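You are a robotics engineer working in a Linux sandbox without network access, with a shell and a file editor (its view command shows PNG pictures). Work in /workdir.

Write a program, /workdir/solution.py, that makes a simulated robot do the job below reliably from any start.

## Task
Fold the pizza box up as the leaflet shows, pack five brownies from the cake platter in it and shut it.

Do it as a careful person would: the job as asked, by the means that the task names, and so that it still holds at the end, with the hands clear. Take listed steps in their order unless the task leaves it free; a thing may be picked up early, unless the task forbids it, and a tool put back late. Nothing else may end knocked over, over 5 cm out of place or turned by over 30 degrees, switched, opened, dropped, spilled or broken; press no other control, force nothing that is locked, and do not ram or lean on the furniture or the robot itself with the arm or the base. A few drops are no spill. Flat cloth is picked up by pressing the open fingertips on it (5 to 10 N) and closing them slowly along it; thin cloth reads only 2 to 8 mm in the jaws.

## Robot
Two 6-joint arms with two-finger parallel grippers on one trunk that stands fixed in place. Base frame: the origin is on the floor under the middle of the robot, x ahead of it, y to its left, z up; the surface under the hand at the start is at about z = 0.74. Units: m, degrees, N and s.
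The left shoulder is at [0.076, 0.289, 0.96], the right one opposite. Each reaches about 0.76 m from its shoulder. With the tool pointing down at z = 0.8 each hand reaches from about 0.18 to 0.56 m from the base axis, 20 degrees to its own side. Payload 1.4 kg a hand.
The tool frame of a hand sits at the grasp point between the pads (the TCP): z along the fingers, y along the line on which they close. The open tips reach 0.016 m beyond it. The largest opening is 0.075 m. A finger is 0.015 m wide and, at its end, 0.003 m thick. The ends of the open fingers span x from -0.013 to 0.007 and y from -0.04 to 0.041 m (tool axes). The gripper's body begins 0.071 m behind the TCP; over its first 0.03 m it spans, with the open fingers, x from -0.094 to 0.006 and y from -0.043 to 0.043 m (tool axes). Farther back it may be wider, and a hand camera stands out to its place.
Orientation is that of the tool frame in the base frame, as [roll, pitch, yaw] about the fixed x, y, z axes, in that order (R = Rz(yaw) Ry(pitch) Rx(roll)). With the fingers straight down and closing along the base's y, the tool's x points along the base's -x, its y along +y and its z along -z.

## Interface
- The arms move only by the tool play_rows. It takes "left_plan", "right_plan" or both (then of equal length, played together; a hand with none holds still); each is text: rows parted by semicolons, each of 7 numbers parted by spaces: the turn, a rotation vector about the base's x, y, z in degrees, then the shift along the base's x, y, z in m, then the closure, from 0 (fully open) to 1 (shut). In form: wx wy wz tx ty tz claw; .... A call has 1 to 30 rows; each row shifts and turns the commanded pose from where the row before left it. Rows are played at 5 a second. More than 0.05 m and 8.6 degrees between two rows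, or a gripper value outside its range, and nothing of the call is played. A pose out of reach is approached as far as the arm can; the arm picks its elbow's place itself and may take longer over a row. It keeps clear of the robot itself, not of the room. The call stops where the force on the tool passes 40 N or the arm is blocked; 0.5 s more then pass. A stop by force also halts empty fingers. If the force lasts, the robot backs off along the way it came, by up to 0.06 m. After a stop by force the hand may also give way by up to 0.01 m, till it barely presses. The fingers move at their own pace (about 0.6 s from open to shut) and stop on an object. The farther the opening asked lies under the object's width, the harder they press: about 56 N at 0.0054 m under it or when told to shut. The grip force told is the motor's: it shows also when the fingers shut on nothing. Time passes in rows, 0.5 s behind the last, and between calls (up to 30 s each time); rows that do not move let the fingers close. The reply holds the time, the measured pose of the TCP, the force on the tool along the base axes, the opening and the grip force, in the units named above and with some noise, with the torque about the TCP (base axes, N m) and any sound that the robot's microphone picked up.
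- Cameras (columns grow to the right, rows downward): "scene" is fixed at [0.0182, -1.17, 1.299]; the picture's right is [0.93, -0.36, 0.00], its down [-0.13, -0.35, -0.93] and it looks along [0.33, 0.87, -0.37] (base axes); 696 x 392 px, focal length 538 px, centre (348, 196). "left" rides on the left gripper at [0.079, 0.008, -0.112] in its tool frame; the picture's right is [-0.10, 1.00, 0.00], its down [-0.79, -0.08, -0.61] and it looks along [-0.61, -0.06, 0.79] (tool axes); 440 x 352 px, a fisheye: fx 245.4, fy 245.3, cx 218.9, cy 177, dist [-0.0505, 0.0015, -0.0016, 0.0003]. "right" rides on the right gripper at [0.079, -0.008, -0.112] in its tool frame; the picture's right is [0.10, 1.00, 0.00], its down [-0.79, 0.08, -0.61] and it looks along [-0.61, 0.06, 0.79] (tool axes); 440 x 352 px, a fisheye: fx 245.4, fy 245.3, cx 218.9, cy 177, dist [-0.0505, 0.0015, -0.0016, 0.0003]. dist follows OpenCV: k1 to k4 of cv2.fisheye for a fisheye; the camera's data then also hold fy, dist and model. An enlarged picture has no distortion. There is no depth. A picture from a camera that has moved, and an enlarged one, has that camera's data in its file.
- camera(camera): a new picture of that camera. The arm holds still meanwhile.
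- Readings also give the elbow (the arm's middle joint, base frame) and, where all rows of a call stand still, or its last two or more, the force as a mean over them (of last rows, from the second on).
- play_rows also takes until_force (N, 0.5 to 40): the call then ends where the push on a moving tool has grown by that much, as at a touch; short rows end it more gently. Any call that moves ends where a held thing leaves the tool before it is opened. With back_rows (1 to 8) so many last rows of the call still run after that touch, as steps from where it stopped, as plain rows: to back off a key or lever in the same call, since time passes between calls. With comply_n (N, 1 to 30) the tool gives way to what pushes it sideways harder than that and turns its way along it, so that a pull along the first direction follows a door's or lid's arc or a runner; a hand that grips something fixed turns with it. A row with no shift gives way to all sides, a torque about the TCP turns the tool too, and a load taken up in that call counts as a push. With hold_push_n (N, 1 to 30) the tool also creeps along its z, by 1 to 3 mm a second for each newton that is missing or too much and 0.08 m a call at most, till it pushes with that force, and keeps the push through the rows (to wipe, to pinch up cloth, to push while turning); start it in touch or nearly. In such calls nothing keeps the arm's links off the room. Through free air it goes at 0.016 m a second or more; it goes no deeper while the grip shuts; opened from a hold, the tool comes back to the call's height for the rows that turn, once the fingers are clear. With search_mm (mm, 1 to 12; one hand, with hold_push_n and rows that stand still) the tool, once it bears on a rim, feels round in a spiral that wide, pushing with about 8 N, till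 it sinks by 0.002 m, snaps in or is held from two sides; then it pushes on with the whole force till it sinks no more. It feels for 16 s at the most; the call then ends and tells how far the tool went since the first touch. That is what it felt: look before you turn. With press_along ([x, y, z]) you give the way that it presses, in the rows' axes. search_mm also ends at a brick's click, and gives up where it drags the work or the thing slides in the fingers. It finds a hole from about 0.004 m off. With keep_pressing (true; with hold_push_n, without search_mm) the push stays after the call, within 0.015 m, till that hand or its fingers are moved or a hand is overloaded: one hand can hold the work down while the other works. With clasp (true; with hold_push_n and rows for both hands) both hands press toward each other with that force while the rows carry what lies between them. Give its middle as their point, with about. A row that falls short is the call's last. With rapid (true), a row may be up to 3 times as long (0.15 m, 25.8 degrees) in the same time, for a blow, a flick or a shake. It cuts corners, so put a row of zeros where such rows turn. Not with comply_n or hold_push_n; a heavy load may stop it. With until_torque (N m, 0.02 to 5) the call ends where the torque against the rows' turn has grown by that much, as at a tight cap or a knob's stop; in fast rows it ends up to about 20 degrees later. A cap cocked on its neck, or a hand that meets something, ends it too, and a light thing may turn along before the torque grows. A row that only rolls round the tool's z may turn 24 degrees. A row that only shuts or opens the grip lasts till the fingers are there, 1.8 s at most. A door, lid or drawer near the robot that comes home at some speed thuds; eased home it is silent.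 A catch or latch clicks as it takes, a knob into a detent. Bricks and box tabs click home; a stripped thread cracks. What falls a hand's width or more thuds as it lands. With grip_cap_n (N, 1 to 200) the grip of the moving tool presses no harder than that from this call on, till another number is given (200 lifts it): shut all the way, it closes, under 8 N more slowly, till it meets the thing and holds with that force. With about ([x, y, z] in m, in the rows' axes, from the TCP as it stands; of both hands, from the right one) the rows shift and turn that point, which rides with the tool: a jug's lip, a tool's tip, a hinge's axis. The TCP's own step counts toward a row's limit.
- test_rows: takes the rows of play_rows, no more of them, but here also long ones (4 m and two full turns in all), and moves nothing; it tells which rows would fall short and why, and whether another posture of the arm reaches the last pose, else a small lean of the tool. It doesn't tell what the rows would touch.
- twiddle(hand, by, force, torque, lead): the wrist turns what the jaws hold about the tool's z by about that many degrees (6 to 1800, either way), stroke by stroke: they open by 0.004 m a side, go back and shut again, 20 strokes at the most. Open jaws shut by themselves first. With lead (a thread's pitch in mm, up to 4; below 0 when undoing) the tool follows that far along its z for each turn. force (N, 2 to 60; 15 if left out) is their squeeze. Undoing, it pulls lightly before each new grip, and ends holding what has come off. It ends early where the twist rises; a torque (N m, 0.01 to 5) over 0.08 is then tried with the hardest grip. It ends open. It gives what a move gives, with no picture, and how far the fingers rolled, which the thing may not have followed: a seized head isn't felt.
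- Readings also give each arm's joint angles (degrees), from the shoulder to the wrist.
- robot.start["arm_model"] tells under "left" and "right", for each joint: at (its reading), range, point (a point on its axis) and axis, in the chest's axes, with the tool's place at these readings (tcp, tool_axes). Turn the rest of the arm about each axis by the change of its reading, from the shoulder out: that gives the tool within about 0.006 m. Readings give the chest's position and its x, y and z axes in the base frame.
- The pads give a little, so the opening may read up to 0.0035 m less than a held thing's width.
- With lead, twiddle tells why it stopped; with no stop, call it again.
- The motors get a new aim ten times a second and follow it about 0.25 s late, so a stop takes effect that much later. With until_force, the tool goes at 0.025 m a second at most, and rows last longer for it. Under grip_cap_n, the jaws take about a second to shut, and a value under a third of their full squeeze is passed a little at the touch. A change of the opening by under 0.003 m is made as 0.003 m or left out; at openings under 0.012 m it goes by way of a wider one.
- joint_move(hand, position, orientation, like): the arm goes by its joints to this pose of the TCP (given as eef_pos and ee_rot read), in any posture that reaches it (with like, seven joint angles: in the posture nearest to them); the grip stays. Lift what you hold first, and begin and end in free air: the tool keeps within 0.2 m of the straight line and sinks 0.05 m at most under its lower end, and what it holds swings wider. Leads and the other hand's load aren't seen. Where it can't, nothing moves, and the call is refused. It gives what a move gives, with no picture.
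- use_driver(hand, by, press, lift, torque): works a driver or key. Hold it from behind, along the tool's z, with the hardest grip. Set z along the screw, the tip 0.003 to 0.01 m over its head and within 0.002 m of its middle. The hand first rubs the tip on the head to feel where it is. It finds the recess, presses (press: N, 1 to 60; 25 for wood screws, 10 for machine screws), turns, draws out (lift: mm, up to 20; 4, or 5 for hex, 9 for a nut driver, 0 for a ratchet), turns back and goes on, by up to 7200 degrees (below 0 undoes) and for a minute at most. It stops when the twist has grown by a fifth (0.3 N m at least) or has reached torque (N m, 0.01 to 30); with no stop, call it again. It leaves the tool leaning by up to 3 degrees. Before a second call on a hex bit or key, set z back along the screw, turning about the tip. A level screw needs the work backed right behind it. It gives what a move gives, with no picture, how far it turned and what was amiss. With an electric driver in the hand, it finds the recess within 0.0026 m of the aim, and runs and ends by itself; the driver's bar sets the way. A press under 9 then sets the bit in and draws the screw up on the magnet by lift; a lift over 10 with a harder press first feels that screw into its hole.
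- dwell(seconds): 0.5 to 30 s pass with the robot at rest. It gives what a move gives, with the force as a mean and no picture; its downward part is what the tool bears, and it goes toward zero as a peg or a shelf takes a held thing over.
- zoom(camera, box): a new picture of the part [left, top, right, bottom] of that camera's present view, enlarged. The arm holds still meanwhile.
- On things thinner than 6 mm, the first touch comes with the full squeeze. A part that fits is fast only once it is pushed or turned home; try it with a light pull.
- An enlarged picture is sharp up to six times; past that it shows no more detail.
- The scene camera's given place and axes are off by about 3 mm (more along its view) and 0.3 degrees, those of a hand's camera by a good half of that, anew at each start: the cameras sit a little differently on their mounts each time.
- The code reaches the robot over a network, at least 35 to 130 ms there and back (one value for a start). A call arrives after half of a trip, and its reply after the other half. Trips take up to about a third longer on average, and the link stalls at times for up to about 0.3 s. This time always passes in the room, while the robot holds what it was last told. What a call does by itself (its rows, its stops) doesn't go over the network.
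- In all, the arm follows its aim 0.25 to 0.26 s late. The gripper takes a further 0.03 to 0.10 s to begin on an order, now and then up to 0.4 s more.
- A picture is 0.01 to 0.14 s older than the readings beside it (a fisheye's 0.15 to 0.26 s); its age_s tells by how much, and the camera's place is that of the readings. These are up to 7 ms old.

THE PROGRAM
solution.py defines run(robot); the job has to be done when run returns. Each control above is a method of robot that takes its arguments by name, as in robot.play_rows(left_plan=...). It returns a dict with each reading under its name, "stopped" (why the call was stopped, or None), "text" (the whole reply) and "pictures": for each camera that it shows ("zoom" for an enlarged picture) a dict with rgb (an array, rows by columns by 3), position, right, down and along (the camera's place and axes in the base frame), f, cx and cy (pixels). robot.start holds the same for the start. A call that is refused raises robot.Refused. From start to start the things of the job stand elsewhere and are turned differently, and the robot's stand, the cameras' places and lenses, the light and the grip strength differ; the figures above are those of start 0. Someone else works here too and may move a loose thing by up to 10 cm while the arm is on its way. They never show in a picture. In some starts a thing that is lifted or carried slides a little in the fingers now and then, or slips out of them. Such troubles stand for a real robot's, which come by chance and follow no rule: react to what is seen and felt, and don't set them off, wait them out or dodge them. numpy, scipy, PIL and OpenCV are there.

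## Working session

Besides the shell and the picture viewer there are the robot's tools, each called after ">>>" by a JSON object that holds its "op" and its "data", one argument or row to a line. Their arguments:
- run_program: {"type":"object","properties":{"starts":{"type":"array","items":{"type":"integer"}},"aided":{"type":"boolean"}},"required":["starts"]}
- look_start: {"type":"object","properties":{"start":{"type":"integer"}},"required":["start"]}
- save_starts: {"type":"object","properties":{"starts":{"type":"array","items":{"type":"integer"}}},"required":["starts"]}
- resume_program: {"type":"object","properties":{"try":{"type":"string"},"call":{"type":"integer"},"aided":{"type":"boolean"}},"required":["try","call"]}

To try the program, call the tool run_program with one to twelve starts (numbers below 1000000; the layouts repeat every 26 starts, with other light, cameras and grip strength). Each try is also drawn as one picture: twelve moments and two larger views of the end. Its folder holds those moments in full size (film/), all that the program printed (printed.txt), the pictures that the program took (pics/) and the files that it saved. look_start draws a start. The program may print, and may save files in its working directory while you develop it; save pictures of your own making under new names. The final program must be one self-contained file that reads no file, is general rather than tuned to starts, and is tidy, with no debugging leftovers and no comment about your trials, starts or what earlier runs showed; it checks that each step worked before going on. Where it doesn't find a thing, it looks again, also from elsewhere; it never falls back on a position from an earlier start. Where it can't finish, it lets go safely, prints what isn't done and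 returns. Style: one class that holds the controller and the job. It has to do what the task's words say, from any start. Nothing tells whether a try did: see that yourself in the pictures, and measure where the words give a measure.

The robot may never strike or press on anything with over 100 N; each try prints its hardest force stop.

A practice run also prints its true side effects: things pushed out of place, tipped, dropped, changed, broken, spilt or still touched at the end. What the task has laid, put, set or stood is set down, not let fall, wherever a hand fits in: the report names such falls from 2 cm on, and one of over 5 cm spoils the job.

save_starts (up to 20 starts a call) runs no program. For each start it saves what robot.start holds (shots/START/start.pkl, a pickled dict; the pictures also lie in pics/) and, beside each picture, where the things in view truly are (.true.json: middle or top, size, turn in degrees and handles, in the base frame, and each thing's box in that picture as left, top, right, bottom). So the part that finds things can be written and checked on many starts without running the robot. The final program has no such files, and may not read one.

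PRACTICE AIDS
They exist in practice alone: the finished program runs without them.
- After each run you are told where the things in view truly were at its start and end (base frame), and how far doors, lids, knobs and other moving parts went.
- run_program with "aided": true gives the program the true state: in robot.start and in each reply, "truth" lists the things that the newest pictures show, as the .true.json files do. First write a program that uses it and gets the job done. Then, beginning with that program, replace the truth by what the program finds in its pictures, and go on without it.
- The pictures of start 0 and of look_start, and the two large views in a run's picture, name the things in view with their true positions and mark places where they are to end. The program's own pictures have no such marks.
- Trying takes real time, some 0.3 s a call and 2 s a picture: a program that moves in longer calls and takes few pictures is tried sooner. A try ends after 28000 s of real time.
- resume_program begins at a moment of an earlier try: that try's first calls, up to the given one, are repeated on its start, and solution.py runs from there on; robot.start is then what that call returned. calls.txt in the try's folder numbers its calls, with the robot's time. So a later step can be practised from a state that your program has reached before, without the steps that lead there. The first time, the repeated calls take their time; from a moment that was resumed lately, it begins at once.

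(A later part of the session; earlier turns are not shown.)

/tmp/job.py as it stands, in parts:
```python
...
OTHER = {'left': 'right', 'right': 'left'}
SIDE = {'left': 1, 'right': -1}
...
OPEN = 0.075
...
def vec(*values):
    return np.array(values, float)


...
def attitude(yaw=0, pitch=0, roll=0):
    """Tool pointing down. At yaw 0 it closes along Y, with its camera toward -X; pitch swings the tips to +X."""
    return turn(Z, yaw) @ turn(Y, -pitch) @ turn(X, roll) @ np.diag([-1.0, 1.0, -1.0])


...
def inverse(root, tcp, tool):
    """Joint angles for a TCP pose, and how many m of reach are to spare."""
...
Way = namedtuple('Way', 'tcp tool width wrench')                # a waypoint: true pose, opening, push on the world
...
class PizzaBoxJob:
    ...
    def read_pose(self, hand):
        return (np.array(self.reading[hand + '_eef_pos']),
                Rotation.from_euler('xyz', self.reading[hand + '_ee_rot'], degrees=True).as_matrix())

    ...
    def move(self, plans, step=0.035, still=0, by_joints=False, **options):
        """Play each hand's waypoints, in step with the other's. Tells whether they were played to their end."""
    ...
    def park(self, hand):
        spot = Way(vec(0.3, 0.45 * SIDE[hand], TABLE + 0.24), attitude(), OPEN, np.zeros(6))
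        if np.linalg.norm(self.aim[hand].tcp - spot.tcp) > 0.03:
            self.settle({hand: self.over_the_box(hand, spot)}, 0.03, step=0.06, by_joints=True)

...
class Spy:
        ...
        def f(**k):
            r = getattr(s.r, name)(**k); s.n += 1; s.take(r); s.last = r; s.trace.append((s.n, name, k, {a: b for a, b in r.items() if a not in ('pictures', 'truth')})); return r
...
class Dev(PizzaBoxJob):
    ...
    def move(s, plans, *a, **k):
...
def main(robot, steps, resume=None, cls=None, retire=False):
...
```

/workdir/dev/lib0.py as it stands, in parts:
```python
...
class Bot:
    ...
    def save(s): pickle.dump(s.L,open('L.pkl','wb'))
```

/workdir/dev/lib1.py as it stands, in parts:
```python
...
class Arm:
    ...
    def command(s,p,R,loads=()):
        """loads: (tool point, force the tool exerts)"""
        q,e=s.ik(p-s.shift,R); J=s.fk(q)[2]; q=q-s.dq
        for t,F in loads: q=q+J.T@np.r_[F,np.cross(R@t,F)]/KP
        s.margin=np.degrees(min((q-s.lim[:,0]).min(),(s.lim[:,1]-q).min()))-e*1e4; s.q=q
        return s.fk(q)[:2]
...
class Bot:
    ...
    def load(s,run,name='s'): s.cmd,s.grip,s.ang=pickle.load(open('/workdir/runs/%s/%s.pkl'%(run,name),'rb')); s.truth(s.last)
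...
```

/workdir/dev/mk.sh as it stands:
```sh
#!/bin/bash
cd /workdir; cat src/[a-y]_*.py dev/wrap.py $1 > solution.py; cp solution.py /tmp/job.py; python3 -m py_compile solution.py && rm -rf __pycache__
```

View /tmp/a.png

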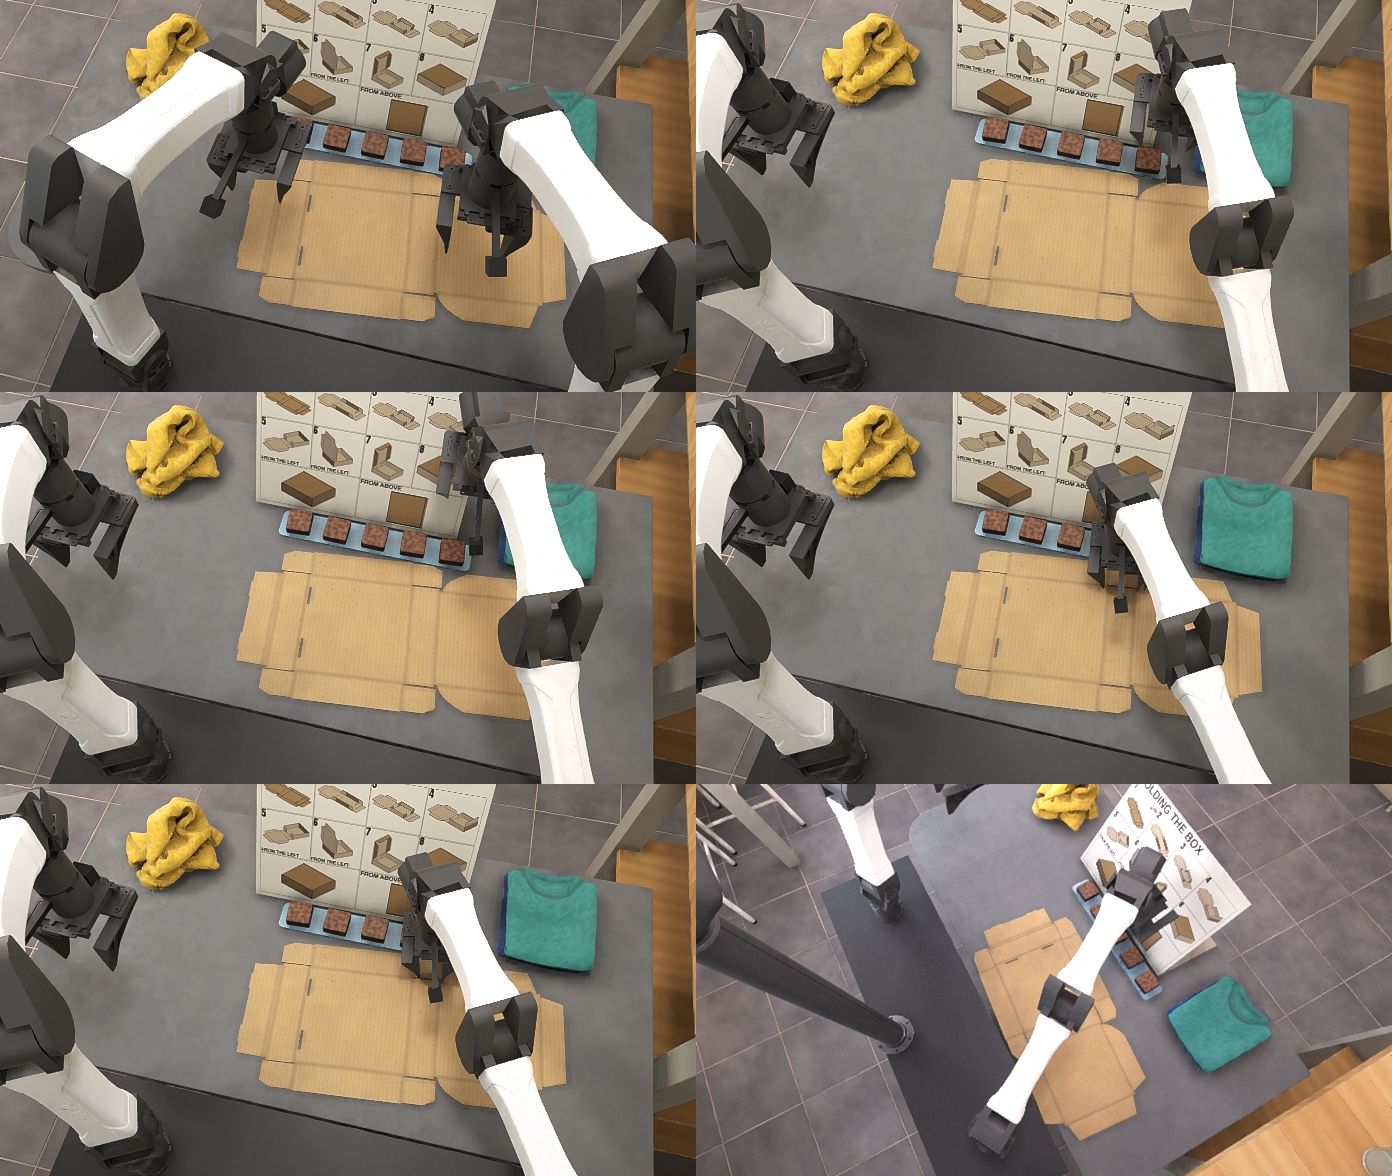

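```bash
cd /workdir; python3 - <<'E'
import pickle
T=pickle.load(open('/workdir/runs/099_start90/trace.pkl','rb'))
for n,name,k,r in T:
    if n in (17,18,19,22,24): print(n,k); print('\n'.join(l for l in r['text'].split('\n') if not l.startswith(('left','chest'))))
import numpy as np
for s in (12,1,0,5):
    S=pickle.load(open('/workdir/shots/%d/start.pkl'%s,'rb'))
    m=S['arm_model']['right']
    print(s,S.get('chest position'),[ (np.round(j['range'],0).tolist(), np.round(j['point'],3).tolist()) for j in m['joints']] if 'joints' in m else m)
    print(S['pictures']['scene']['position'])
E
```

```text
17 {'right_plan': '-0.20288 -1.19303 0.06163 0.01634 -0.00371 -0.00206 0.00000;-0.34289 -0.74651 0.00176 0.01206 -0.00154 -0.00245 0.00000;-0.00251 -1.19143 0.00518 0.01393 -0.00010 -0.00211 0.00000;-0.00249 -1.19164 0.00507 0.01392 -0.00011 -0.00212 0.00000;-0.00186 -0.89386 0.00373 0.01042 -0.00009 -0.00159 0.00000;-0.00062 -0.29798 0.00123 0.00347 -0.00003 -0.00053 0.00000;-0.00000 -0.00000 0.00000 0.00000 -0.00000 -0.00000 0.00000;-0.00000 -0.00000 0.00000 0.00000 -0.00000 -0.00000 0.00000'}
time_s: 26.4
right_eef_pos: [0.5342, 0.0061, 0.9348]
right_ee_rot: [176.7, 30.3, 178.4]
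right_contact_force: [-3.0, -2.4, -1.2]
right_mean force: [-1.38, -0.75, -0.66]
right_ft_torque: [0.08, -0.11, -0.03]
right_grip_width: 0.0749
right_gripper_force: 0.0
right_joint angles: [34.8, 58.3, 0.0, 29.9, 64.8, 104.6, 32.0]
right_elbow: [0.2612, -0.16, 1.099]
right joints allow a turn about the tool's z of: [80.0, -10.0]
18 {'right_plan': '0.54622 0.37058 0.25544 0.00838 -0.00202 -0.00297 0.00000;0.31129 -0.46754 0.00039 0.00400 -0.00064 -0.00086 0.00000;0.00000 -0.00000 0.00000 0.00000 -0.00000 -0.00000 0.00000;0.00000 -0.00000 0.00000 0.00000 -0.00000 -0.00000 0.00000'}
time_s: 27.8
right_eef_pos: [0.5302, -0.0078, 0.8189]
right_ee_rot: [-177.0, 21.8, -178.6]
right_contact_force: [-3.3, -2.1, -1.5]
right_mean force: [-23.96, -17.74, -9.82]
right_ft_torque: [-0.03, -0.02, 0.01]
right_grip_width: 0.0749
right_gripper_force: 0.0
right_joint angles: [33.8, 68.9, 0.0, 33.7, 60.3, 104.0, 30.9]
right_elbow: [0.2811, -0.1518, 1.055]
right joints allow a turn about the tool's z of: [80.0, -20.0]
stops so far: 1
stopped in row 4 (right hand): the arm was blocked; the commanded pose is now the measured one
19 {'right_plan': '0.25135 0.01100 0.09433 0.00399 -0.00132 0.01037 0.00000;0.43288 -0.57400 -0.01290 0.00383 0.00054 0.01427 0.00000;1.05195 -1.60309 -0.02596 0.00245 -0.00050 0.02453 0.00000;0.39565 -0.59844 -0.02590 0.00028 -0.00188 0.01289 0.00000;0.39564 -0.59841 -0.02588 0.00007 -0.00198 0.01256 0.00000;0.39564 -0.59838 -0.02586 -0.00012 -0.00206 0.01223 0.00000;0.29673 -0.44877 -0.01938 -0.00020 -0.00159 0.00895 0.00000;0.09891 -0.14959 -0.00646 -0.00009 -0.00054 0.00294 0.00000;0.00000 -0.00000 -0.00000 -0.00000 -0.00000 0.00000 0.00000;0.00000 -0.00000 -0.00000 -0.00000 -0.00000 0.00000 0.00000'}
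time_s: 28.9
right_eef_pos: [0.5177, -0.015, 0.8047]
right_ee_rot: [-176.2, 18.7, -178.4]
right_contact_force: [0.2, -0.7, 2.7]
right_ft_torque: [0.11, 0.07, 0.01]
right_grip_width: 0.0749
right_gripper_force: 0.0
right_joint angles: [33.6, 68.3, 0.0, 37.7, 60.0, 103.0, 30.9]
right_elbow: [0.281, -0.153, 1.0579]
right hand out of reach, approached as far as the arm can: row 2 (row 2: the arm can't take that pose from this posture; short by 0.007 m and 0.0 degrees)
right joints allow a turn about the tool's z of: [80.0, -150.0]
stops so far: 2, the hardest at 40 N
stopped in row 3 (right hand): the force on the tool passed its limit at 40 N (the readings are from after the stop); the commanded pose is now the measured one
22 {'right_plan': '-0.14586 -0.77126 -0.07399 0.00673 -0.00189 0.00985 0.00000;0.51328 -1.03583 -0.02062 0.00606 0.00170 0.01355 0.00000;0.51328 -1.03584 -0.02065 0.00597 0.00164 0.01352 0.00000;1.16175 -2.04554 -0.02201 0.00435 0.00060 0.02371 0.00000;0.51098 -1.03733 -0.02337 0.00219 -0.00077 0.01219 0.00000;0.51100 -1.03732 -0.02334 0.00202 -0.00084 0.01192 0.00000;0.38326 -0.77798 -0.01748 0.00142 -0.00067 0.00876 0.00000;0.12776 -0.25933 -0.00582 0.00046 -0.00023 0.00288 0.00000;0.00000 -0.00000 -0.00000 0.00000 -0.00000 0.00000 0.00000;0.00000 -0.00000 -0.00000 0.00000 -0.00000 0.00000 0.00000'}
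time_s: 30.7
right_eef_pos: [0.5115, -0.0244, 0.7894]
right_ee_rot: [-174.0, 16.1, -177.5]
right_contact_force: [-2.9, -3.2, 2.3]
right_ft_torque: [0.13, 0.04, -0.02]
right_grip_width: 0.0749
right_gripper_force: 0.1
right_joint angles: [33.2, 70.5, 0.0, 36.7, 62.0, 103.3, 30.3]
right_elbow: [0.285, -0.153, 1.048]
right joints allow a turn about the tool's z of: [90.0, -150.0]
stops so far: 3, the hardest at 40 N
stopped in row 5 (right hand): the force on the tool passed its limit at 40 N (the readings are from after the stop); the commanded pose is now the measured one
24 {'right_plan': '-0.03290 -1.45405 -0.03783 0.00906 -0.00119 0.00932 0.00000;0.61699 -1.73387 -0.00014 0.00857 0.00244 0.01291 0.00000;0.61697 -1.73382 -0.00020 0.00854 0.00242 0.01290 0.00000;0.61695 -1.73377 -0.00026 0.00661 0.00121 0.01236 0.00000;1.54966 -3.22624 -0.00639 0.00941 0.00297 0.02390 0.00000;0.61358 -1.73576 -0.01252 0.00522 0.00036 0.01193 0.00000;0.61359 -1.73569 -0.01244 0.00509 0.00030 0.01173 0.00000;0.61360 -1.73562 -0.01237 0.00497 0.00025 0.01153 0.00000;0.61361 -1.73556 -0.01229 0.00487 0.00021 0.01134 0.00000;0.46021 -1.30163 -0.00916 0.00359 0.00014 0.00838 0.00000;0.15341 -0.43387 -0.00304 0.00118 0.00004 0.00277 0.00000;0.00000 -0.00000 -0.00000 0.00000 0.00000 0.00000 0.00000;0.00000 -0.00000 -0.00000 0.00000 0.00000 0.00000 0.00000'}
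time_s: 33.9
right_eef_pos: [0.5196, -0.0335, 0.7949]
right_ee_rot: [-172.9, 17.8, -177.0]
right_contact_force: [1.9, 0.3, 1.8]
right_ft_torque: [0.05, 0.09, -0.01]
right_grip_width: 0.0749
right_gripper_force: 0.1
right_joint angles: [32.5, 69.0, 0.0, 38.6, 60.3, 104.9, 29.0]
right_elbow: [0.285, -0.1569, 1.0549]
right joints allow a turn about the tool's z of: [90.0, -150.0]
stops so far: 5, the hardest at 40 N
stopped in row 6 (right hand): the arm was blocked (hand on something outside); the commanded pose is now the measured one
12 [0.0, -0.0002, 0.9599] {'at': [43.24, 14.97, 0.0, 87.92, 76.29, 89.42, 43.09], 'range': [[-148.0, 173.0], [-88.0, 118.0], [0.0, 0.0], [2.0, 175.0], [-88.0, 88.0], [2.0, 178.0], [-118.0, 118.0]], 'point': [[0.06, -0.3, -0.0409], [0.0746, -0.2863, 0.0], [0.0746, -0.2863, 0.0], [0.1242, -0.2396, 0.255], [0.308, -0.0668, 0.2589], [0.3375, -0.039, 0.1855], [0.3089, -0.0655, 0.1496]], 'axis': [[0.0, 0.0, 1.0], [-0.6851, 0.7285, 0.0], [0.0, 0.0, 0.0], [-0.6851, 0.7285, 0.0], [-0.6851, 0.7285, 0.0], [-0.7284, -0.685, -0.0143], [0.0035, 0.0172, -0.9998]], 'slides': [False, False, False, False, False, False, False], 'tcp': [0.2653, -0.0633, 0.0185], 'tool_axes': [[-1.0, -0.0027, -0.0035], [-0.0027, 0.9998, 0.0172], [0.0035, 0.0172, -0.9998]]}
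[ 0.111  -0.6504  1.4274]
1 [0.0001, -0.0001, 0.9601] {'at': [26.84, 8.64, 0.0, 89.22, 81.67, 89.5, 26.74], 'range': [[-148.0, 173.0], [-88.0, 118.0], [0.0, 0.0], [2.0, 175.0], [-88.0, 88.0], [2.0, 178.0], [-118.0, 118.0]], 'point': [[0.06, -0.3, -0.0409], [0.0778, -0.2909, 0.0], [0.0778, -0.2909, 0.0], [0.1132, -0.273, 0.261], [0.3371, -0.1598, 0.2869], [0.3729, -0.1417, 0.2133], [0.3378, -0.1591, 0.1776]], 'axis': [[0.0, 0.0, 1.0], [-0.4515, 0.8923, 0.0], [0.0, 0.0, 0.0], [-0.4515, 0.8923, 0.0], [-0.4515, 0.8923, 0.0], [-0.8922, -0.4515, -0.0081], [0.0033, 0.0115, -0.9999]], 'slides': [False, False, False, False, False, False, False], 'tcp': [0.2942, -0.1577, 0.0465], 'tool_axes': [[-1.0, -0.0018, -0.0033], [-0.0019, 0.9999, 0.0115], [0.0033, 0.0115, -0.9999]]}
[ 0.1389 -0.6624  1.5692]
0 [0.0001, 0.0, 0.9598] {'at': [16.45, 13.87, 0.0, 95.12, 70.8, 89.54, 16.48], 'range': [[-148.0, 173.0], [-88.0, 118.0], [0.0, 0.0], [2.0, 175.0], [-88.0, 88.0], [2.0, 178.0], [-118.0, 118.0]], 'point': [[0.06, -0.3, -0.0409], [0.0792, -0.2943, 0.0], [0.0792, -0.2943, 0.0], [0.1399, -0.2764, 0.2563], [0.3808, -0.2052, 0.2333], [0.4189, -0.194, 0.1595], [0.3811, -0.2049, 0.124]], 'axis': [[0.0, 0.0, 1.0], [-0.2832, 0.9591, 0.0], [0.0, 0.0, 0.0], [-0.2832, 0.9591, 0.0], [-0.2832, 0.9591, 0.0], [-0.9591, -0.2832, -0.0036], [0.0012, 0.0088, -1.0]], 'slides': [False, False, False, False, False, False, False], 'tcp': [0.3373, -0.2037, -0.007], 'tool_axes': [[-1.0, 0.0005, -0.0012], [0.0005, 1.0, 0.0088], [0.0012, 0.0088, -1.0]]}
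[ 0.0182 -1.17    1.299 ]
5 [-0.0, 0.0, 0.9601] {'at': [27.67, 9.98, 0.0, 86.91, 82.82, 89.54, 27.43], 'range': [[-148.0, 173.0], [-88.0, 118.0], [0.0, 0.0], [2.0, 175.0], [-88.0, 88.0], [2.0, 178.0], [-118.0, 118.0]], 'point': [[0.06, -0.3, -0.0409], [0.0777, -0.2907, 0.0], [0.0777, -0.2907, 0.0], [0.1182, -0.2694, 0.26], [0.34, -0.1531, 0.2901], [0.3753, -0.1347, 0.2163], [0.3404, -0.1527, 0.1809]], 'axis': [[0.0, 0.0, 1.0], [-0.4644, 0.8856, 0.0], [0.0, 0.0, 0.0], [-0.4644, 0.8856, 0.0], [-0.4644, 0.8856, 0.0], [-0.8856, -0.4644, -0.005], [0.0007, 0.0094, -1.0]], 'slides': [False, False, False, False, False, False, False], 'tcp': [0.2965, -0.1516, 0.0498], 'tool_axes': [[-1.0, -0.0042, -0.0008], [-0.0042, 0.9999, 0.0094], [0.0007, 0.0094, -1.0]]}
[-0.1615 -0.8774  1.6147]
```

```bash
cd /workdir; cat > /tmp/x9.py <<'E'
def steps(j):
    print('cam', j.robot.start['pictures']['scene']['position'])
    def tell(h,tag):
        q=inverse(j.root[h],*j.command[h])[0]; m=inverse(j.root[h],*j.read_pose(h))[0]
        print(h[0],tag, 'j3 %.0f'%np.degrees(m[2]), 'err', np.degrees(m-q).round(1), 'F', j.reading.get(h+'_mean force'), np.round(j.reading[h+'_eef_pos'],3).tolist(), (j.reading['stopped'] or '')[30:70])
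    for h in ('right','left'):
        s=-SIDE[h]
        j.park(OTHER[h])
        for y,z in ((-0.003,0.92),(-0.003,0.86)):
            j.move({h:[Way(vec(0.354,-0.067*s,0.984),attitude(10*s,10),OPEN,np.zeros(6))]},still=1)
            for k,(x,p) in enumerate([(0.45,26),(0.48,26),(0.5,26),(0.51,26),(0.52,26),(0.53,26)]):
                j.move({h:[Way(vec(x+(0.92-z)*0.6,y*s,z),attitude(0,p),OPEN,np.zeros(6))]},step=0.015,still=4)
                if k>1: tell(h,k)
                if j.reading['stopped']: break
def run(robot): main(robot, steps)
E
dev/mk.sh /tmp/x9.py
```

```text
(no output)
```

>>> {"op": "run_program", "data": {
  "starts": [90,38],
  "aided": true
}}

```text
start 90: the program ran to its end; ended at 64 s after 29 calls; force stops 2, the hardest at 40 N; side effects: none; picture: runs/100_start90/film.png
truly, at the start (base frame, m): pizza box middle [0.377, 0.054, 0.741], turned -174.0 degrees; brownie middle [0.566, 0.21, 0.757], turned -87.0 degrees; pizza box inside top [0.377, 0.052, 0.743], turned -174.0 degrees; brownie middle [0.564, 0.132, 0.757], turned -92.0 degrees; brownie middle [0.566, -0.023, 0.757], turned -88.0 degrees; brownie middle [0.565, -0.1, 0.757], turned -87.0 degrees; brownie middle [0.565, 0.055, 0.757], turned -91.0 degrees; pizza box wall top middle [0.361, 0.209, 0.741], turned to -0.0 degrees (shut 90.0, open 0.0); pizza box front wall middle [0.364, 0.18, 0.741], turned to -0.0 degrees (shut 90.0, open 0.0); pizza box inner wall middle [0.359, 0.237, 0.741], turned to 0.0 degrees (shut 90.0, open 0.0); pizza box right back ear middle [0.268, -0.084, 0.741], turned to 0.0 degrees (shut 90.0, open 0.0); pizza box right lid wing middle [0.29, -0.209, 0.741], turned to 0.0 degrees (shut 90.0, open 0.0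); pizza box back wall middle [0.389, -0.073, 0.741], turned to -0.0 degrees (shut 90.0, open 0.0); pizza box right front ear middle [0.243, 0.169, 0.741], turned to -0.0 degrees (shut 90.0, open 0.0); pizza box lid middle [0.401, -0.194, 0.741], turned to 0.0 degrees (shut 90.0, open 0.0); pizza box left front ear middle [0.486, 0.193, 0.741], turned to -0.0 degrees (shut 90.0, open 0.0)
truly, at the end (base frame, m): pizza box middle [0.377, 0.054, 0.741], turned -174.0 degrees; brownie middle [0.566, 0.21, 0.757], turned -87.0 degrees; pizza box inside top [0.377, 0.052, 0.743], turned -174.0 degrees; brownie middle [0.564, 0.132, 0.757], turned -92.0 degrees; brownie middle [0.566, -0.023, 0.757], turned -88.0 degrees; brownie middle [0.565, -0.1, 0.757], turned -87.0 degrees; brownie middle [0.565, 0.055, 0.757], turned -91.0 degrees; cake platter middle [0.565, 0.055, 0.743], turned -90.0 degrees; pizza box left side middle [0.498, 0.066, 0.742], turned to 0.1 degrees (shut 90.0, open 0.0); pizza box left back ear middle [0.511, -0.06, 0.742], turned to 0.1 degrees (shut 90.0, open 0.0); pizza box leaflet middle [0.698, 0.105, 0.873], turned -90.0 degrees; pizza box back wall middle [0.389, -0.073, 0.742], turned to 0.0 degrees (shut 90.0, open 0.0); pizza box left front ear middle [0.486, 0.193, 0.742], turned to -0.0 degrees (shut 90.0, open 0.0); pizza box left lid wing middle [0.513, -0.187, 0.742], turned to 0.0 degrees (shut 90.0, open 0.0); pizza box front wall middle [0.364, 0.18, 0.742], turned to 0.0 degrees (shut 90.0, open 0.0); pizza box lid middle [0.401, -0.194, 0.742], turned to -0.0 degrees (shut 90.0, open 0.0)
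truly, parts that move: pizza box wall top turns from 90 (shut) to 0 (open) degrees: -0 at the start, -0 to -0 on the way, -0 at the end; pizza box front wall turns from 90 (shut) to 0 (open) degrees: -0 at the start, -0 to -0 on the way, 0 at the end; pizza box inner wall turns from 90 (shut) to 0 (open) degrees: 0 at the start, 0 to 0 on the way, -0 at the end; pizza box right back ear turns from 90 (shut) to 0 (open) degrees: 0 at the start, 0 to 0 on the way, 0 at the end; pizza box right lid wing turns from 90 (shut) to 0 (open) degrees: 0 at the start, 0 to 0 on the way, -0 at the end; pizza box back wall turns from 90 (shut) to 0 (open) degrees: -0 at the start, -0 to -0 on the way, 0 at the end; pizza box right front ear turns from 90 (shut) to 0 (open) degrees: -0 at the start, -0 to -0 on the way, 0 at the end; pizza box lid turns from 90 (shut) to 0 (open) degrees: 0 at the start, 0 to 0 on the way, -0 at the end
cam [ 0.  -0.   1.7]
r 2 j3 46 err [ 0.2 -0.9  1.6 -1.1  0.4  0.4] F [-2.88, -1.77, -0.96] [0.5, -0.004, 0.917] 
r 3 j3 39 err [ 0.3 -0.9  1.1 -0.9  0.4  0.4] F [-2.89, -2.09, -0.84] [0.51, -0.003, 0.919] 
r 4 j3 35 err [ 0.3 -1.5  7.2 -7.3  0.4  0.4] F [-6.84, -4.95, -3.25] [0.527, 0.002, 0.9] 
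r 5 j3 38 err [ 0.  0. -0. -0.  0.  0.] F None [0.52, -0.006, 0.834]  the force on the tool passed its limit 
r 2 j3 40 err [ 0.3 -3.6  2.  -0.4  0.5  0.4] F [-3.02, -1.94, -0.61] [0.535, -0.003, 0.88] 
r 3 j3 35 err [ 0.3 -3.9  7.8 -2.2  0.5  0.4] F [-8.28, -5.57, -2.09] [0.535, -0.01, 0.854] 
r 4 j3 39 err [ 0.  0. -0. -0.  0.  0.] F None [0.524, -0.019, 0.812]  the force on the tool passed its limit 
l 2 j3 46 err [-0.2 -1.1  1.3 -0.8 -0.4 -0.2] F [-2.59, 1.52, -0.63] [0.5, 0.004, 0.92] 
l 3 j3 40 err [-0.1 -1.4  1.9 -1.1 -0.4 -0.3] F [-2.59, 1.91, -0.64] [0.51, 0.005, 0.92] 
l 4 j3 30 err [-0.2 -1.   1.4 -0.9 -0.4 -0.2] F [-2.78, 1.76, -0.74] [0.52, 0.004, 0.919] 
l 5 j3 19 err [-0.1 -3.3  5.4 -2.9 -0.4 -0.4] F [-1.17, 0.9, -0.22] [0.53, 0.004, 0.922] 
l 2 j3 39 err [-0.1 -1.   1.1 -0.7 -0.3 -0.1] F [-2.68, 2.0, -0.36] [0.536, 0.004, 0.86] 
l 3 j3 30 err [-0.1 -1.6  2.5 -1.4 -0.4 -0.1] F [-2.26, 1.53, -0.4] [0.546, 0.005, 0.86] 
l 4 j3 21 err [-0.1 -3.2  7.  -3.1 -0.2 -0.3] F [-0.05, -0.16, -0.06] [0.551, 0.007, 0.853] 
l 5 j3 23 err [ 0.  -3.9  9.  -4.5 -0.3 -0.2] F [1.26, -0.83, 0.21] [0.556, 0.012, 0.848] 
MARK end #29 t64 ;

start 38: the program ran to its end; ended at 63 s after 28 calls; force stops 1, the hardest at 40 N; side effects: none; picture: runs/100_start38/film.png
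truly, at the start (base frame, m): pizza box middle [0.377, 0.054, 0.741], turned -174.0 degrees; brownie middle [0.566, 0.21, 0.757], turned -87.0 degrees; pizza box inside top [0.377, 0.052, 0.743], turned -174.0 degrees; brownie middle [0.564, 0.132, 0.757], turned -92.0 degrees; brownie middle [0.566, -0.023, 0.757], turned -88.0 degrees; brownie middle [0.565, -0.1, 0.757], turned -87.0 degrees; brownie middle [0.565, 0.055, 0.757], turned -91.0 degrees; pizza box right back ear middle [0.268, -0.084, 0.741], turned to 0.0 degrees (shut 90.0, open 0.0); pizza box right lid wing middle [0.29, -0.209, 0.741], turned to 0.0 degrees (shut 90.0, open 0.0); pizza box back wall middle [0.389, -0.073, 0.741], turned to -0.0 degrees (shut 90.0, open 0.0); pizza box lid middle [0.401, -0.194, 0.741], turned to 0.0 degrees (shut 90.0, open 0.0); pizza box right side middle [0.255, 0.042, 0.741], turned to 0.0 degrees (shut 90.0, open 0.0); pizza box lid flap middle [0.413, -0.311, 0.741], turned to 0.0 degrees (shut 90.0, open 0.0); pizza box inner wall middle [0.359, 0.237, 0.741], turned to 0.0 degrees (shut 90.0, open 0.0); pizza box left back ear middle [0.511, -0.06, 0.741], turned to 0.0 degrees (shut 90.0, open 0.0); pizza box left lid wing middle [0.513, -0.187, 0.741], turned to 0.0 degrees (shut 90.0, open 0.0)
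truly, at the end (base frame, m): pizza box middle [0.377, 0.054, 0.741], turned -174.0 degrees; brownie middle [0.566, 0.21, 0.757], turned -87.0 degrees; pizza box inside top [0.377, 0.052, 0.743], turned -174.0 degrees; brownie middle [0.564, 0.132, 0.757], turned -92.0 degrees; brownie middle [0.566, -0.023, 0.757], turned -88.0 degrees; brownie middle [0.565, -0.1, 0.757], turned -87.0 degrees; brownie middle [0.565, 0.055, 0.757], turned -91.0 degrees; cake platter middle [0.565, 0.055, 0.743], turned -90.0 degrees; pizza box left side middle [0.498, 0.066, 0.741], turned to 0.0 degrees (shut 90.0, open 0.0); pizza box left back ear middle [0.511, -0.06, 0.741], turned to 0.0 degrees (shut 90.0, open 0.0); pizza box leaflet middle [0.698, 0.105, 0.873], turned -90.0 degrees; pizza box back wall middle [0.389, -0.073, 0.741], turned to -0.0 degrees (shut 90.0, open 0.0); pizza box left front ear middle [0.486, 0.193, 0.741], turned to -0.0 degrees (shut 90.0, open 0.0); pizza box left lid wing middle [0.513, -0.187, 0.741], turned to 0.0 degrees (shut 90.0, open 0.0); pizza box front wall middle [0.364, 0.18, 0.741], turned to -0.0 degrees (shut 90.0, open 0.0); pizza box lid middle [0.401, -0.194, 0.741], turned to 0.0 degrees (shut 90.0, open 0.0)
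truly, parts that move: pizza box right back ear turns from 90 (shut) to 0 (open) degrees: 0 at the start, 0 to 0 on the way, 0 at the end; pizza box right lid wing turns from 90 (shut) to 0 (open) degrees: 0 at the start, 0 to 0 on the way, 0 at the end; pizza box back wall turns from 90 (shut) to 0 (open) degrees: -0 at the start, -0 to -0 on the way, -0 at the end; pizza box lid turns from 90 (shut) to 0 (open) degrees: 0 at the start, 0 to 0 on the way, 0 at the end; pizza box right side turns from 90 (shut) to 0 (open) degrees: 0 at the start, 0 to 0 on the way, 0 at the end; pizza box lid flap turns from 90 (shut) to 0 (open) degrees: 0 at the start, 0 to 0 on the way, 0 at the end; pizza box inner wall turns from 90 (shut) to 0 (open) degrees: 0 at the start, 0 to 0 on the way, 0 at the end; pizza box left back ear turns from 90 (shut) to 0 (open) degrees: 0 at the start, 0 to 0 on the way, 0 at the end
cam [ 0.  -0.9  1.6]
r 2 j3 45 err [ 0.1 -0.9  0.5 -0.4  0.4  0.3] F [-2.39, -1.54, -0.86] [0.501, -0.004, 0.922] 
r 3 j3 38 err [ 0.3 -0.6  0.4 -0.2  0.4  0.5] F [-2.77, -1.86, -0.79] [0.509, -0.003, 0.92] 
r 4 j3 35 err [ 0.3 -1.1  6.6 -7.6  0.5  0.4] F [-7.69, -5.32, -3.32] [0.529, 0.003, 0.899] 
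r 5 j3 38 err [ 0.  0. -0. -0.  0.  0.] F None [0.519, -0.009, 0.832]  the force on the tool passed its limit 
r 2 j3 38 err [ 0.3 -2.5  0.   0.1  0.5  0.5] F [-3.22, -2.16, -0.51] [0.538, -0.001, 0.88] 
r 3 j3 38 err [ 0.  0. -0. -0.  0.  0.] F [-15.39, -10.37, -4.19] [0.527, -0.014, 0.827]  the arm was blocked; the commanded pose
l 2 j3 45 err [-0.2 -0.6  0.1 -0.1 -0.3 -0.4] F [-2.31, 1.78, -0.37] [0.5, 0.003, 0.921] 
l 3 j3 38 err [-0.2 -0.5  0.2 -0.1 -0.4 -0.5] F [-2.62, 1.65, -0.71] [0.51, 0.003, 0.92] 
l 4 j3 29 err [-0.2 -0.6  1.  -0.5 -0.3 -0.2] F [-1.86, 1.31, -0.62] [0.519, 0.004, 0.916] 
l 5 j3 14 err [-0.2  1.1 -0.4  0.4 -0.5 -0.3] F [0.05, -0.08, -0.33] [0.528, 0.005, 0.907] 
l 2 j3 40 err [-0.2 -1.6  2.4 -1.7 -0.4 -0.1] F [-2.47, 1.96, -0.53] [0.536, 0.004, 0.86] 
l 3 j3 32 err [-0.1 -2.3  4.2 -2.6 -0.4 -0.1] F [-2.88, 1.93, -0.45] [0.546, 0.005, 0.858] 
l 4 j3 14 err [-0.2  1.3 -0.4  0.6 -0.5 -0.2] F [-0.27, -0.18, -0.21] [0.551, 0.007, 0.844] 
l 5 j3 15 err [-0.3  0.4  0.7 -0.3 -0.6 -0.5] F [-0.56, 0.15, -0.56] [0.556, 0.009, 0.846] 
MARK end #28 t63 ;
```

```bash
cd /workdir; cat > /tmp/rng.py <<'E'
import pickle,glob,re,numpy as np,collections
D=collections.defaultdict(lambda: {'left':[],'right':[]})
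for d in sorted(glob.glob('/workdir/runs/09[1-8]_start*')):
    try: T=pickle.load(open(d+'/trace.pkl','rb'))
    except Exception: continue
    s=int(d.split('start')[-1])%26
    for n,name,k,r in T:
        for h in ('left','right'):
            if h+'_joint angles' in r: D[s][h].append(r[h+'_joint angles'])
for s in sorted(D):
    print(s, *['%s n%d j2 %3.0f..%3.0f j3 %3.0f..%3.0f j4 %3.0f..%3.0f |'%(h[0],len(D[s][h]),*[f(np.array(D[s][h])[:,k]) for k in (1,3,4) for f in (np.min,np.max)]) for h in ('left','right')])
E
python3 /tmp/rng.py; cd /tmp; python3 - <<'E'
from PIL import Image
import glob
fs=sorted(glob.glob('/workdir/runs/100_start38/film/*.png'))
print(fs)
ims=[Image.open(f) for f in fs[1:5]]
W,H=ims[0].size
o=Image.new('RGB',(2*W,2*H))
for i,m in enumerate(ims): o.paste(m,((i%2)*W,(i//2)*H))
o.save('/tmp/a.png')
E
```

```text
0 l n695 j2  -3.. 69 j3  26..147 j4 -44.. 88 | r n695 j2  -5.. 75 j3  37..150 j4 -56.. 87 |
1 l n1074 j2  -2.. 69 j3  23..141 j4 -37.. 84 | r n1074 j2  -7.. 75 j3  15..152 j4 -67.. 82 |
2 l n1267 j2   2.. 67 j3  43..132 j4  14.. 86 | r n1267 j2 -16.. 74 j3  17..152 j4 -59.. 88 |
3 l n973 j2  -4.. 71 j3  21..149 j4 -35.. 88 | r n973 j2  -4.. 81 j3  30..151 j4 -63.. 88 |
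4 l n767 j2   5.. 77 j3  24..132 j4 -43.. 89 | r n767 j2  -4.. 72 j3  19..150 j4 -37.. 88 |
5 l n319 j2  -4.. 74 j3  35..147 j4 -44.. 84 | r n319 j2  -9.. 69 j3  25..149 j4 -28.. 85 |
6 l n1423 j2 -11.. 66 j3  40..142 j4  -4.. 81 | r n1423 j2 -10.. 78 j3  14..157 j4 -59.. 86 |
7 l n683 j2   6.. 71 j3  22..138 j4 -48.. 86 | r n683 j2  -4.. 76 j3  26..151 j4 -57.. 88 |
8 l n1199 j2 -11.. 60 j3  45..140 j4  -2.. 82 | r n1199 j2 -12.. 81 j3  13..156 j4 -62.. 86 |
9 l n1897 j2  -2.. 74 j3  18..142 j4 -38.. 88 | r n1897 j2 -15.. 73 j3  19..150 j4 -70.. 88 |
10 l n586 j2   7.. 79 j3  23..135 j4 -48.. 85 | r n586 j2  -4.. 71 j3  43..149 j4 -27.. 88 |
11 l n772 j2   5.. 71 j3  24..131 j4 -33.. 88 | r n772 j2  -7.. 82 j3  27..150 j4 -62.. 86 |
12 l n2078 j2  -9.. 68 j3  19..150 j4 -35.. 84 | r n2078 j2  -5.. 72 j3  14..152 j4 -72.. 81 |
13 l n381 j2   6.. 76 j3  32..130 j4 -35.. 82 | r n381 j2  -3.. 80 j3  26..148 j4 -36.. 88 |
14 l n349 j2  -1.. 62 j3  45..130 j4  14.. 83 | r n349 j2  -8.. 79 j3  14..151 j4 -60.. 84 |
15 l n346 j2  -2.. 69 j3  34..146 j4 -48.. 83 | r n346 j2  -8.. 70 j3  43..150 j4 -55.. 85 |
16 l n821 j2  -5.. 70 j3  24..150 j4 -36.. 87 | r n821 j2  -5.. 71 j3  17..152 j4 -57.. 87 |
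17 l n358 j2   2.. 72 j3  26..140 j4 -42.. 85 | r n358 j2  -8.. 71 j3  37..148 j4 -29.. 87 |
18 l n373 j2  -3.. 73 j3  22..147 j4 -51.. 81 | r n373 j2 -18.. 71 j3  31..148 j4 -54.. 88 |
19 l n717 j2  -2.. 65 j3  48..145 j4   4.. 88 | r n717 j2  -9.. 77 j3  16..152 j4 -57.. 88 |
21 l n373 j2   9.. 71 j3  22..130 j4 -47.. 83 | r n373 j2  -3.. 72 j3  25..149 j4 -30.. 86 |
22 l n347 j2  -8.. 65 j3  31..141 j4 -26.. 83 | r n347 j2  -8.. 79 j3  15..154 j4 -60.. 85 |
23 l n323 j2  10.. 73 j3  21..132 j4 -35.. 88 | r n323 j2  -4.. 73 j3  37..151 j4 -28.. 84 |
24 l n332 j2   5.. 71 j3  28..133 j4 -44.. 82 | r n332 j2  -3.. 74 j3  19..151 j4 -29.. 87 |
25 l n803 j2   0.. 80 j3  27..128 j4 -34.. 87 | r n803 j2  -3.. 77 j3  17..149 j4 -33.. 89 |
['/workdir/runs/100_start38/film/00_0s.png', '/workdir/runs/100_start38/film/01_6s.png', '/workdir/runs/100_start38/film/02_12s.png', '/workdir/runs/100_start38/film/03_17s.png', '/workdir/runs/100_start38/film/04_24s.png', '/workdir/runs/100_start38/film/05_31s.png', '/workdir/runs/100_start38/film/06_37s.png', '/workdir/runs/100_start38/film/07_43s.png', '/workdir/runs/100_start38/film/08_49s.png', '/workdir/runs/100_start38/film/09_55s.png', '/workdir/runs/100_start38/film/10_61s.png', '/workdir/runs/100_start38/film/11_63s.png']
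```

View /tmp/a.png

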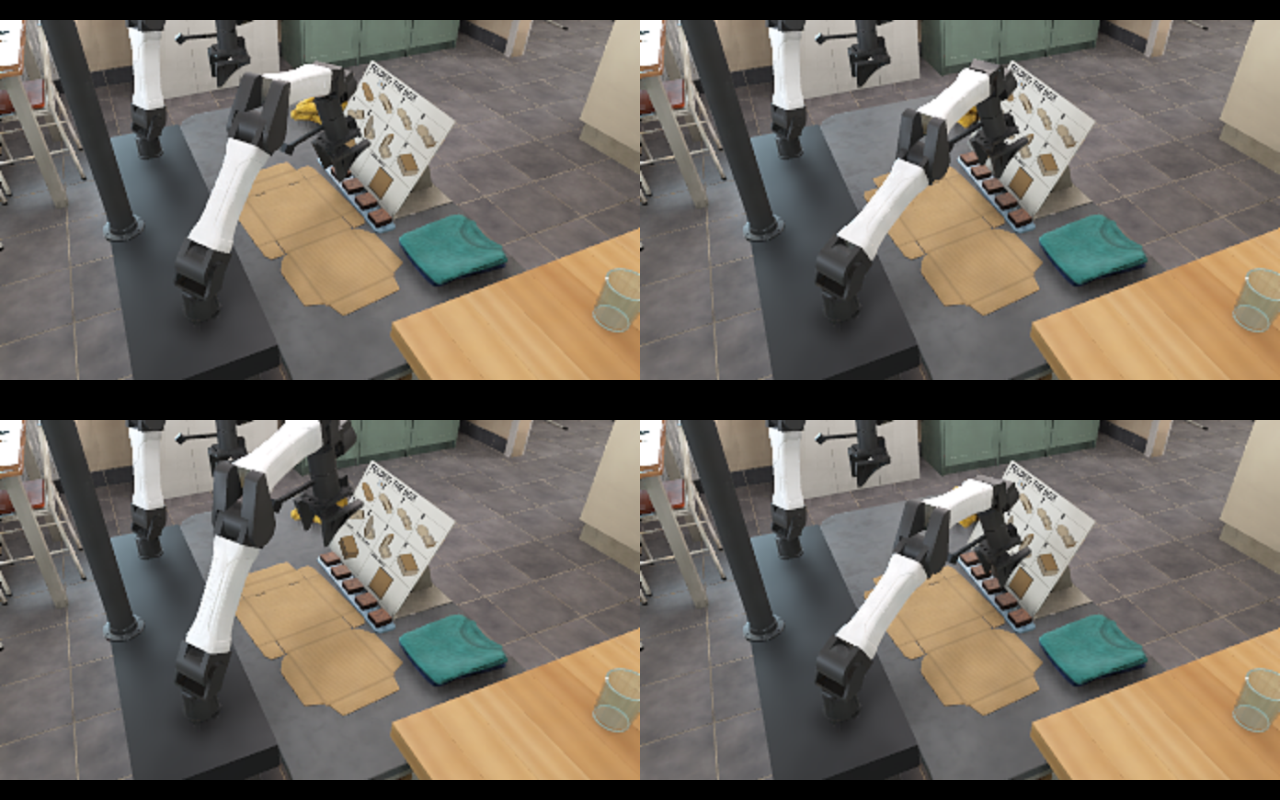

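```bash
cd /workdir; python3 - <<'E'
import pickle,glob,numpy as np
for d in sorted(glob.glob('/workdir/runs/*_start*')):
    if int(d.split('start')[-1])%26!=12: continue
    try: T=pickle.load(open(d+'/trace.pkl','rb'))
    except Exception: continue
    last=None
    for n,name,k,r in T:
        q=r.get('right_joint angles')
        if q and q[3]<40 and name=='play_rows' and 'right_plan' in k: print(d[-11:],n,q,r['right_eef_pos'],r['right_contact_force'],(r['stopped'] or '')[30:60])
E
```

```text
086_start12 341 [53.4, 36.3, 0.0, 36.7, 75.0, 88.4, -20.1] [0.3576, 0.0836, 1.0752] [-1.9, -2.0, -1.7] 
096_start64 320 [45.7, 71.8, 0.0, 32.3, 57.0, 98.2, 23.2] [0.4575, 0.0981, 0.7999] [-4.4, -6.0, 4.3]  the arm was blocked (hand on 
096_start64 321 [45.7, 70.8, 0.0, 35.7, 56.7, 98.0, 23.6] [0.4494, 0.0917, 0.7921] [-0.9, -1.1, 2.7]  the force on the tool passed 
096_start64 322 [46.1, 71.4, 0.0, 35.3, 61.7, 97.4, 23.1] [0.4314, 0.0797, 0.7867] [-0.8, 0.1, 0.9]  the force on the tool passed 
096_start64 323 [46.4, 72.3, 0.0, 35.3, 62.5, 97.7, 23.1] [0.4255, 0.0769, 0.7793] [-2.7, -3.7, -0.8]  the force on the tool passed 
097_start64 221 [26.7, 45.8, 0.0, 35.8, 70.7, 48.8, 44.0] [0.4456, 0.0425, 1.0656] [-4.2, -1.6, -2.3] 
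097_start64 222 [26.9, 46.0, 0.0, 37.3, 64.8, 48.6, 44.2] [0.4582, 0.0505, 1.0631] [-4.3, -1.6, -4.4] 
097_start64 231 [54.6, 57.9, 0.0, 13.6, 73.6, 90.5, -19.5] [0.3976, 0.1471, 1.0136] [0.4, 1.1, 0.2] 
097_start64 277 [24.9, 63.4, 0.0, 30.5, 62.4, 101.6, 22.8] [0.5788, -0.0775, 0.885] [-5.9, -3.1, -1.5]  the arm was blocked; the comm
097_start64 289 [32.4, 57.0, 0.0, 39.7, 53.4, 99.9, 23.5] [0.5532, -0.0007, 0.906] [1.7, 0.9, 0.3] 
098_start64 348 [32.5, 56.5, 0.0, 37.6, 52.4, 100.1, 23.7] [0.5625, 0.0063, 0.9247] [-2.2, -1.1, -1.0] 
098_start64 349 [32.4, 57.7, 0.0, 38.4, 53.4, 99.9, 24.0] [0.5561, 0.0024, 0.907] [0.2, 0.4, 0.4] 
098_start90 335 [32.5, 57.3, 0.0, 39.5, 55.6, 103.0, 30.6] [0.5497, -0.0068, 0.9018] [-2.9, -2.2, -0.8] : the arm was blocked; the com
098_start90 337 [33.8, 62.3, 0.0, 34.2, 63.2, 106.4, 30.5] [0.5324, -0.0147, 0.8759] [-2.3, -1.8, -1.0]  the arm was blocked; the comm
098_start90 418 [32.5, 66.0, 0.0, 38.5, 46.7, 102.1, 30.6] [0.5698, 0.01, 0.8346] [-3.9, -3.8, -0.1] 
098_start90 421 [32.6, 66.2, 0.0, 39.8, 45.8, 102.6, 30.7] [0.5679, 0.0079, 0.8259] [-1.7, -0.7, -0.4] 
099_start90 6 [25.1, 54.6, 0.0, 39.2, 62.4, 100.7, 22.9] [0.5585, -0.0827, 0.9197] [-3.9, -2.2, -0.6] 
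099_start90 10 [24.6, 56.1, 0.0, 38.2, 58.5, 101.8, 21.7] [0.5777, -0.0824, 0.9165] [-2.2, -1.6, 0.2] 
099_start90 11 [24.2, 59.1, 0.0, 35.1, 55.2, 103.4, 20.4] [0.6002, -0.083, 0.9102] [2.3, 0.9, 0.3] 
099_start90 17 [34.8, 58.3, 0.0, 29.9, 64.8, 104.6, 32.0] [0.5342, 0.0061, 0.9348] [-3.0, -2.4, -1.2] 
099_start90 18 [33.8, 68.9, 0.0, 33.7, 60.3, 104.0, 30.9] [0.5302, -0.0078, 0.8189] [-3.3, -2.1, -1.5]  the arm was blocked; the comm
099_start90 19 [33.6, 68.3, 0.0, 37.7, 60.0, 103.0, 30.9] [0.5177, -0.015, 0.8047] [0.2, -0.7, 2.7]  the force on the tool passed 
099_start90 22 [33.2, 70.5, 0.0, 36.7, 62.0, 103.3, 30.3] [0.5115, -0.0244, 0.7894] [-2.9, -3.2, 2.3]  the force on the tool passed 
099_start90 23 [32.9, 70.3, 0.0, 36.9, 61.6, 103.8, 29.7] [0.5146, -0.0276, 0.7901] [0.3, -0.7, 3.7]  the force on the tool passed 
099_start90 24 [32.5, 69.0, 0.0, 38.6, 60.3, 104.9, 29.0] [0.5196, -0.0335, 0.7949] [1.9, 0.3, 1.8]  the arm was blocked (hand on 
099_start90 25 [32.2, 70.5, 0.0, 37.3, 61.8, 106.1, 27.9] [0.5186, -0.0427, 0.7872] [1.7, 1.8, 1.7]  the force on the tool passed 
100_start38 6 [35.5, 54.9, 0.0, 38.5, 65.1, 104.8, 32.8] [0.5094, -0.0031, 0.9195] [-2.7, -1.8, -0.7] 
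100_start38 7 [34.8, 59.5, 0.0, 35.0, 62.1, 104.6, 32.2] [0.529, 0.0032, 0.8991] [-13.0, -9.7, -5.5] 
100_start38 8 [34.4, 65.0, 0.0, 38.2, 60.5, 104.4, 31.7] [0.5189, -0.0087, 0.8323] [-2.6, -1.9, -0.8]  the force on the tool passed 
100_start38 12 [33.9, 60.1, 0.0, 38.3, 57.6, 104.2, 31.3] [0.5379, -0.0009, 0.8798] [-3.1, -2.2, -0.8] 
100_start38 13 [33.4, 65.9, 0.0, 37.7, 59.3, 103.9, 30.8] [0.5273, -0.0136, 0.827] [0.8, 1.0, -1.0]  the arm was blocked; the comm
100_start90 6 [35.5, 55.0, 0.0, 38.4, 64.9, 104.8, 32.8] [0.5099, -0.0026, 0.919] [-2.2, -1.9, -1.0] 
100_start90 7 [34.9, 59.3, 0.0, 35.1, 62.7, 104.6, 32.3] [0.5267, 0.0019, 0.8997] [-12.1, -8.5, -6.0] 
100_start90 8 [34.5, 65.0, 0.0, 37.9, 60.3, 104.4, 31.9] [0.52, -0.006, 0.8344] [1.0, 1.1, -0.1]  the force on the tool passed 
100_start90 13 [33.3, 64.1, 0.0, 35.7, 60.2, 104.1, 30.6] [0.5351, -0.0103, 0.8541] [-14.1, -9.4, -4.5] 
100_start90 14 [32.8, 66.8, 0.0, 39.0, 58.8, 102.9, 30.5] [0.5239, -0.0193, 0.8124] [0.2, -0.3, 2.8]  the force on the tool passed 
```

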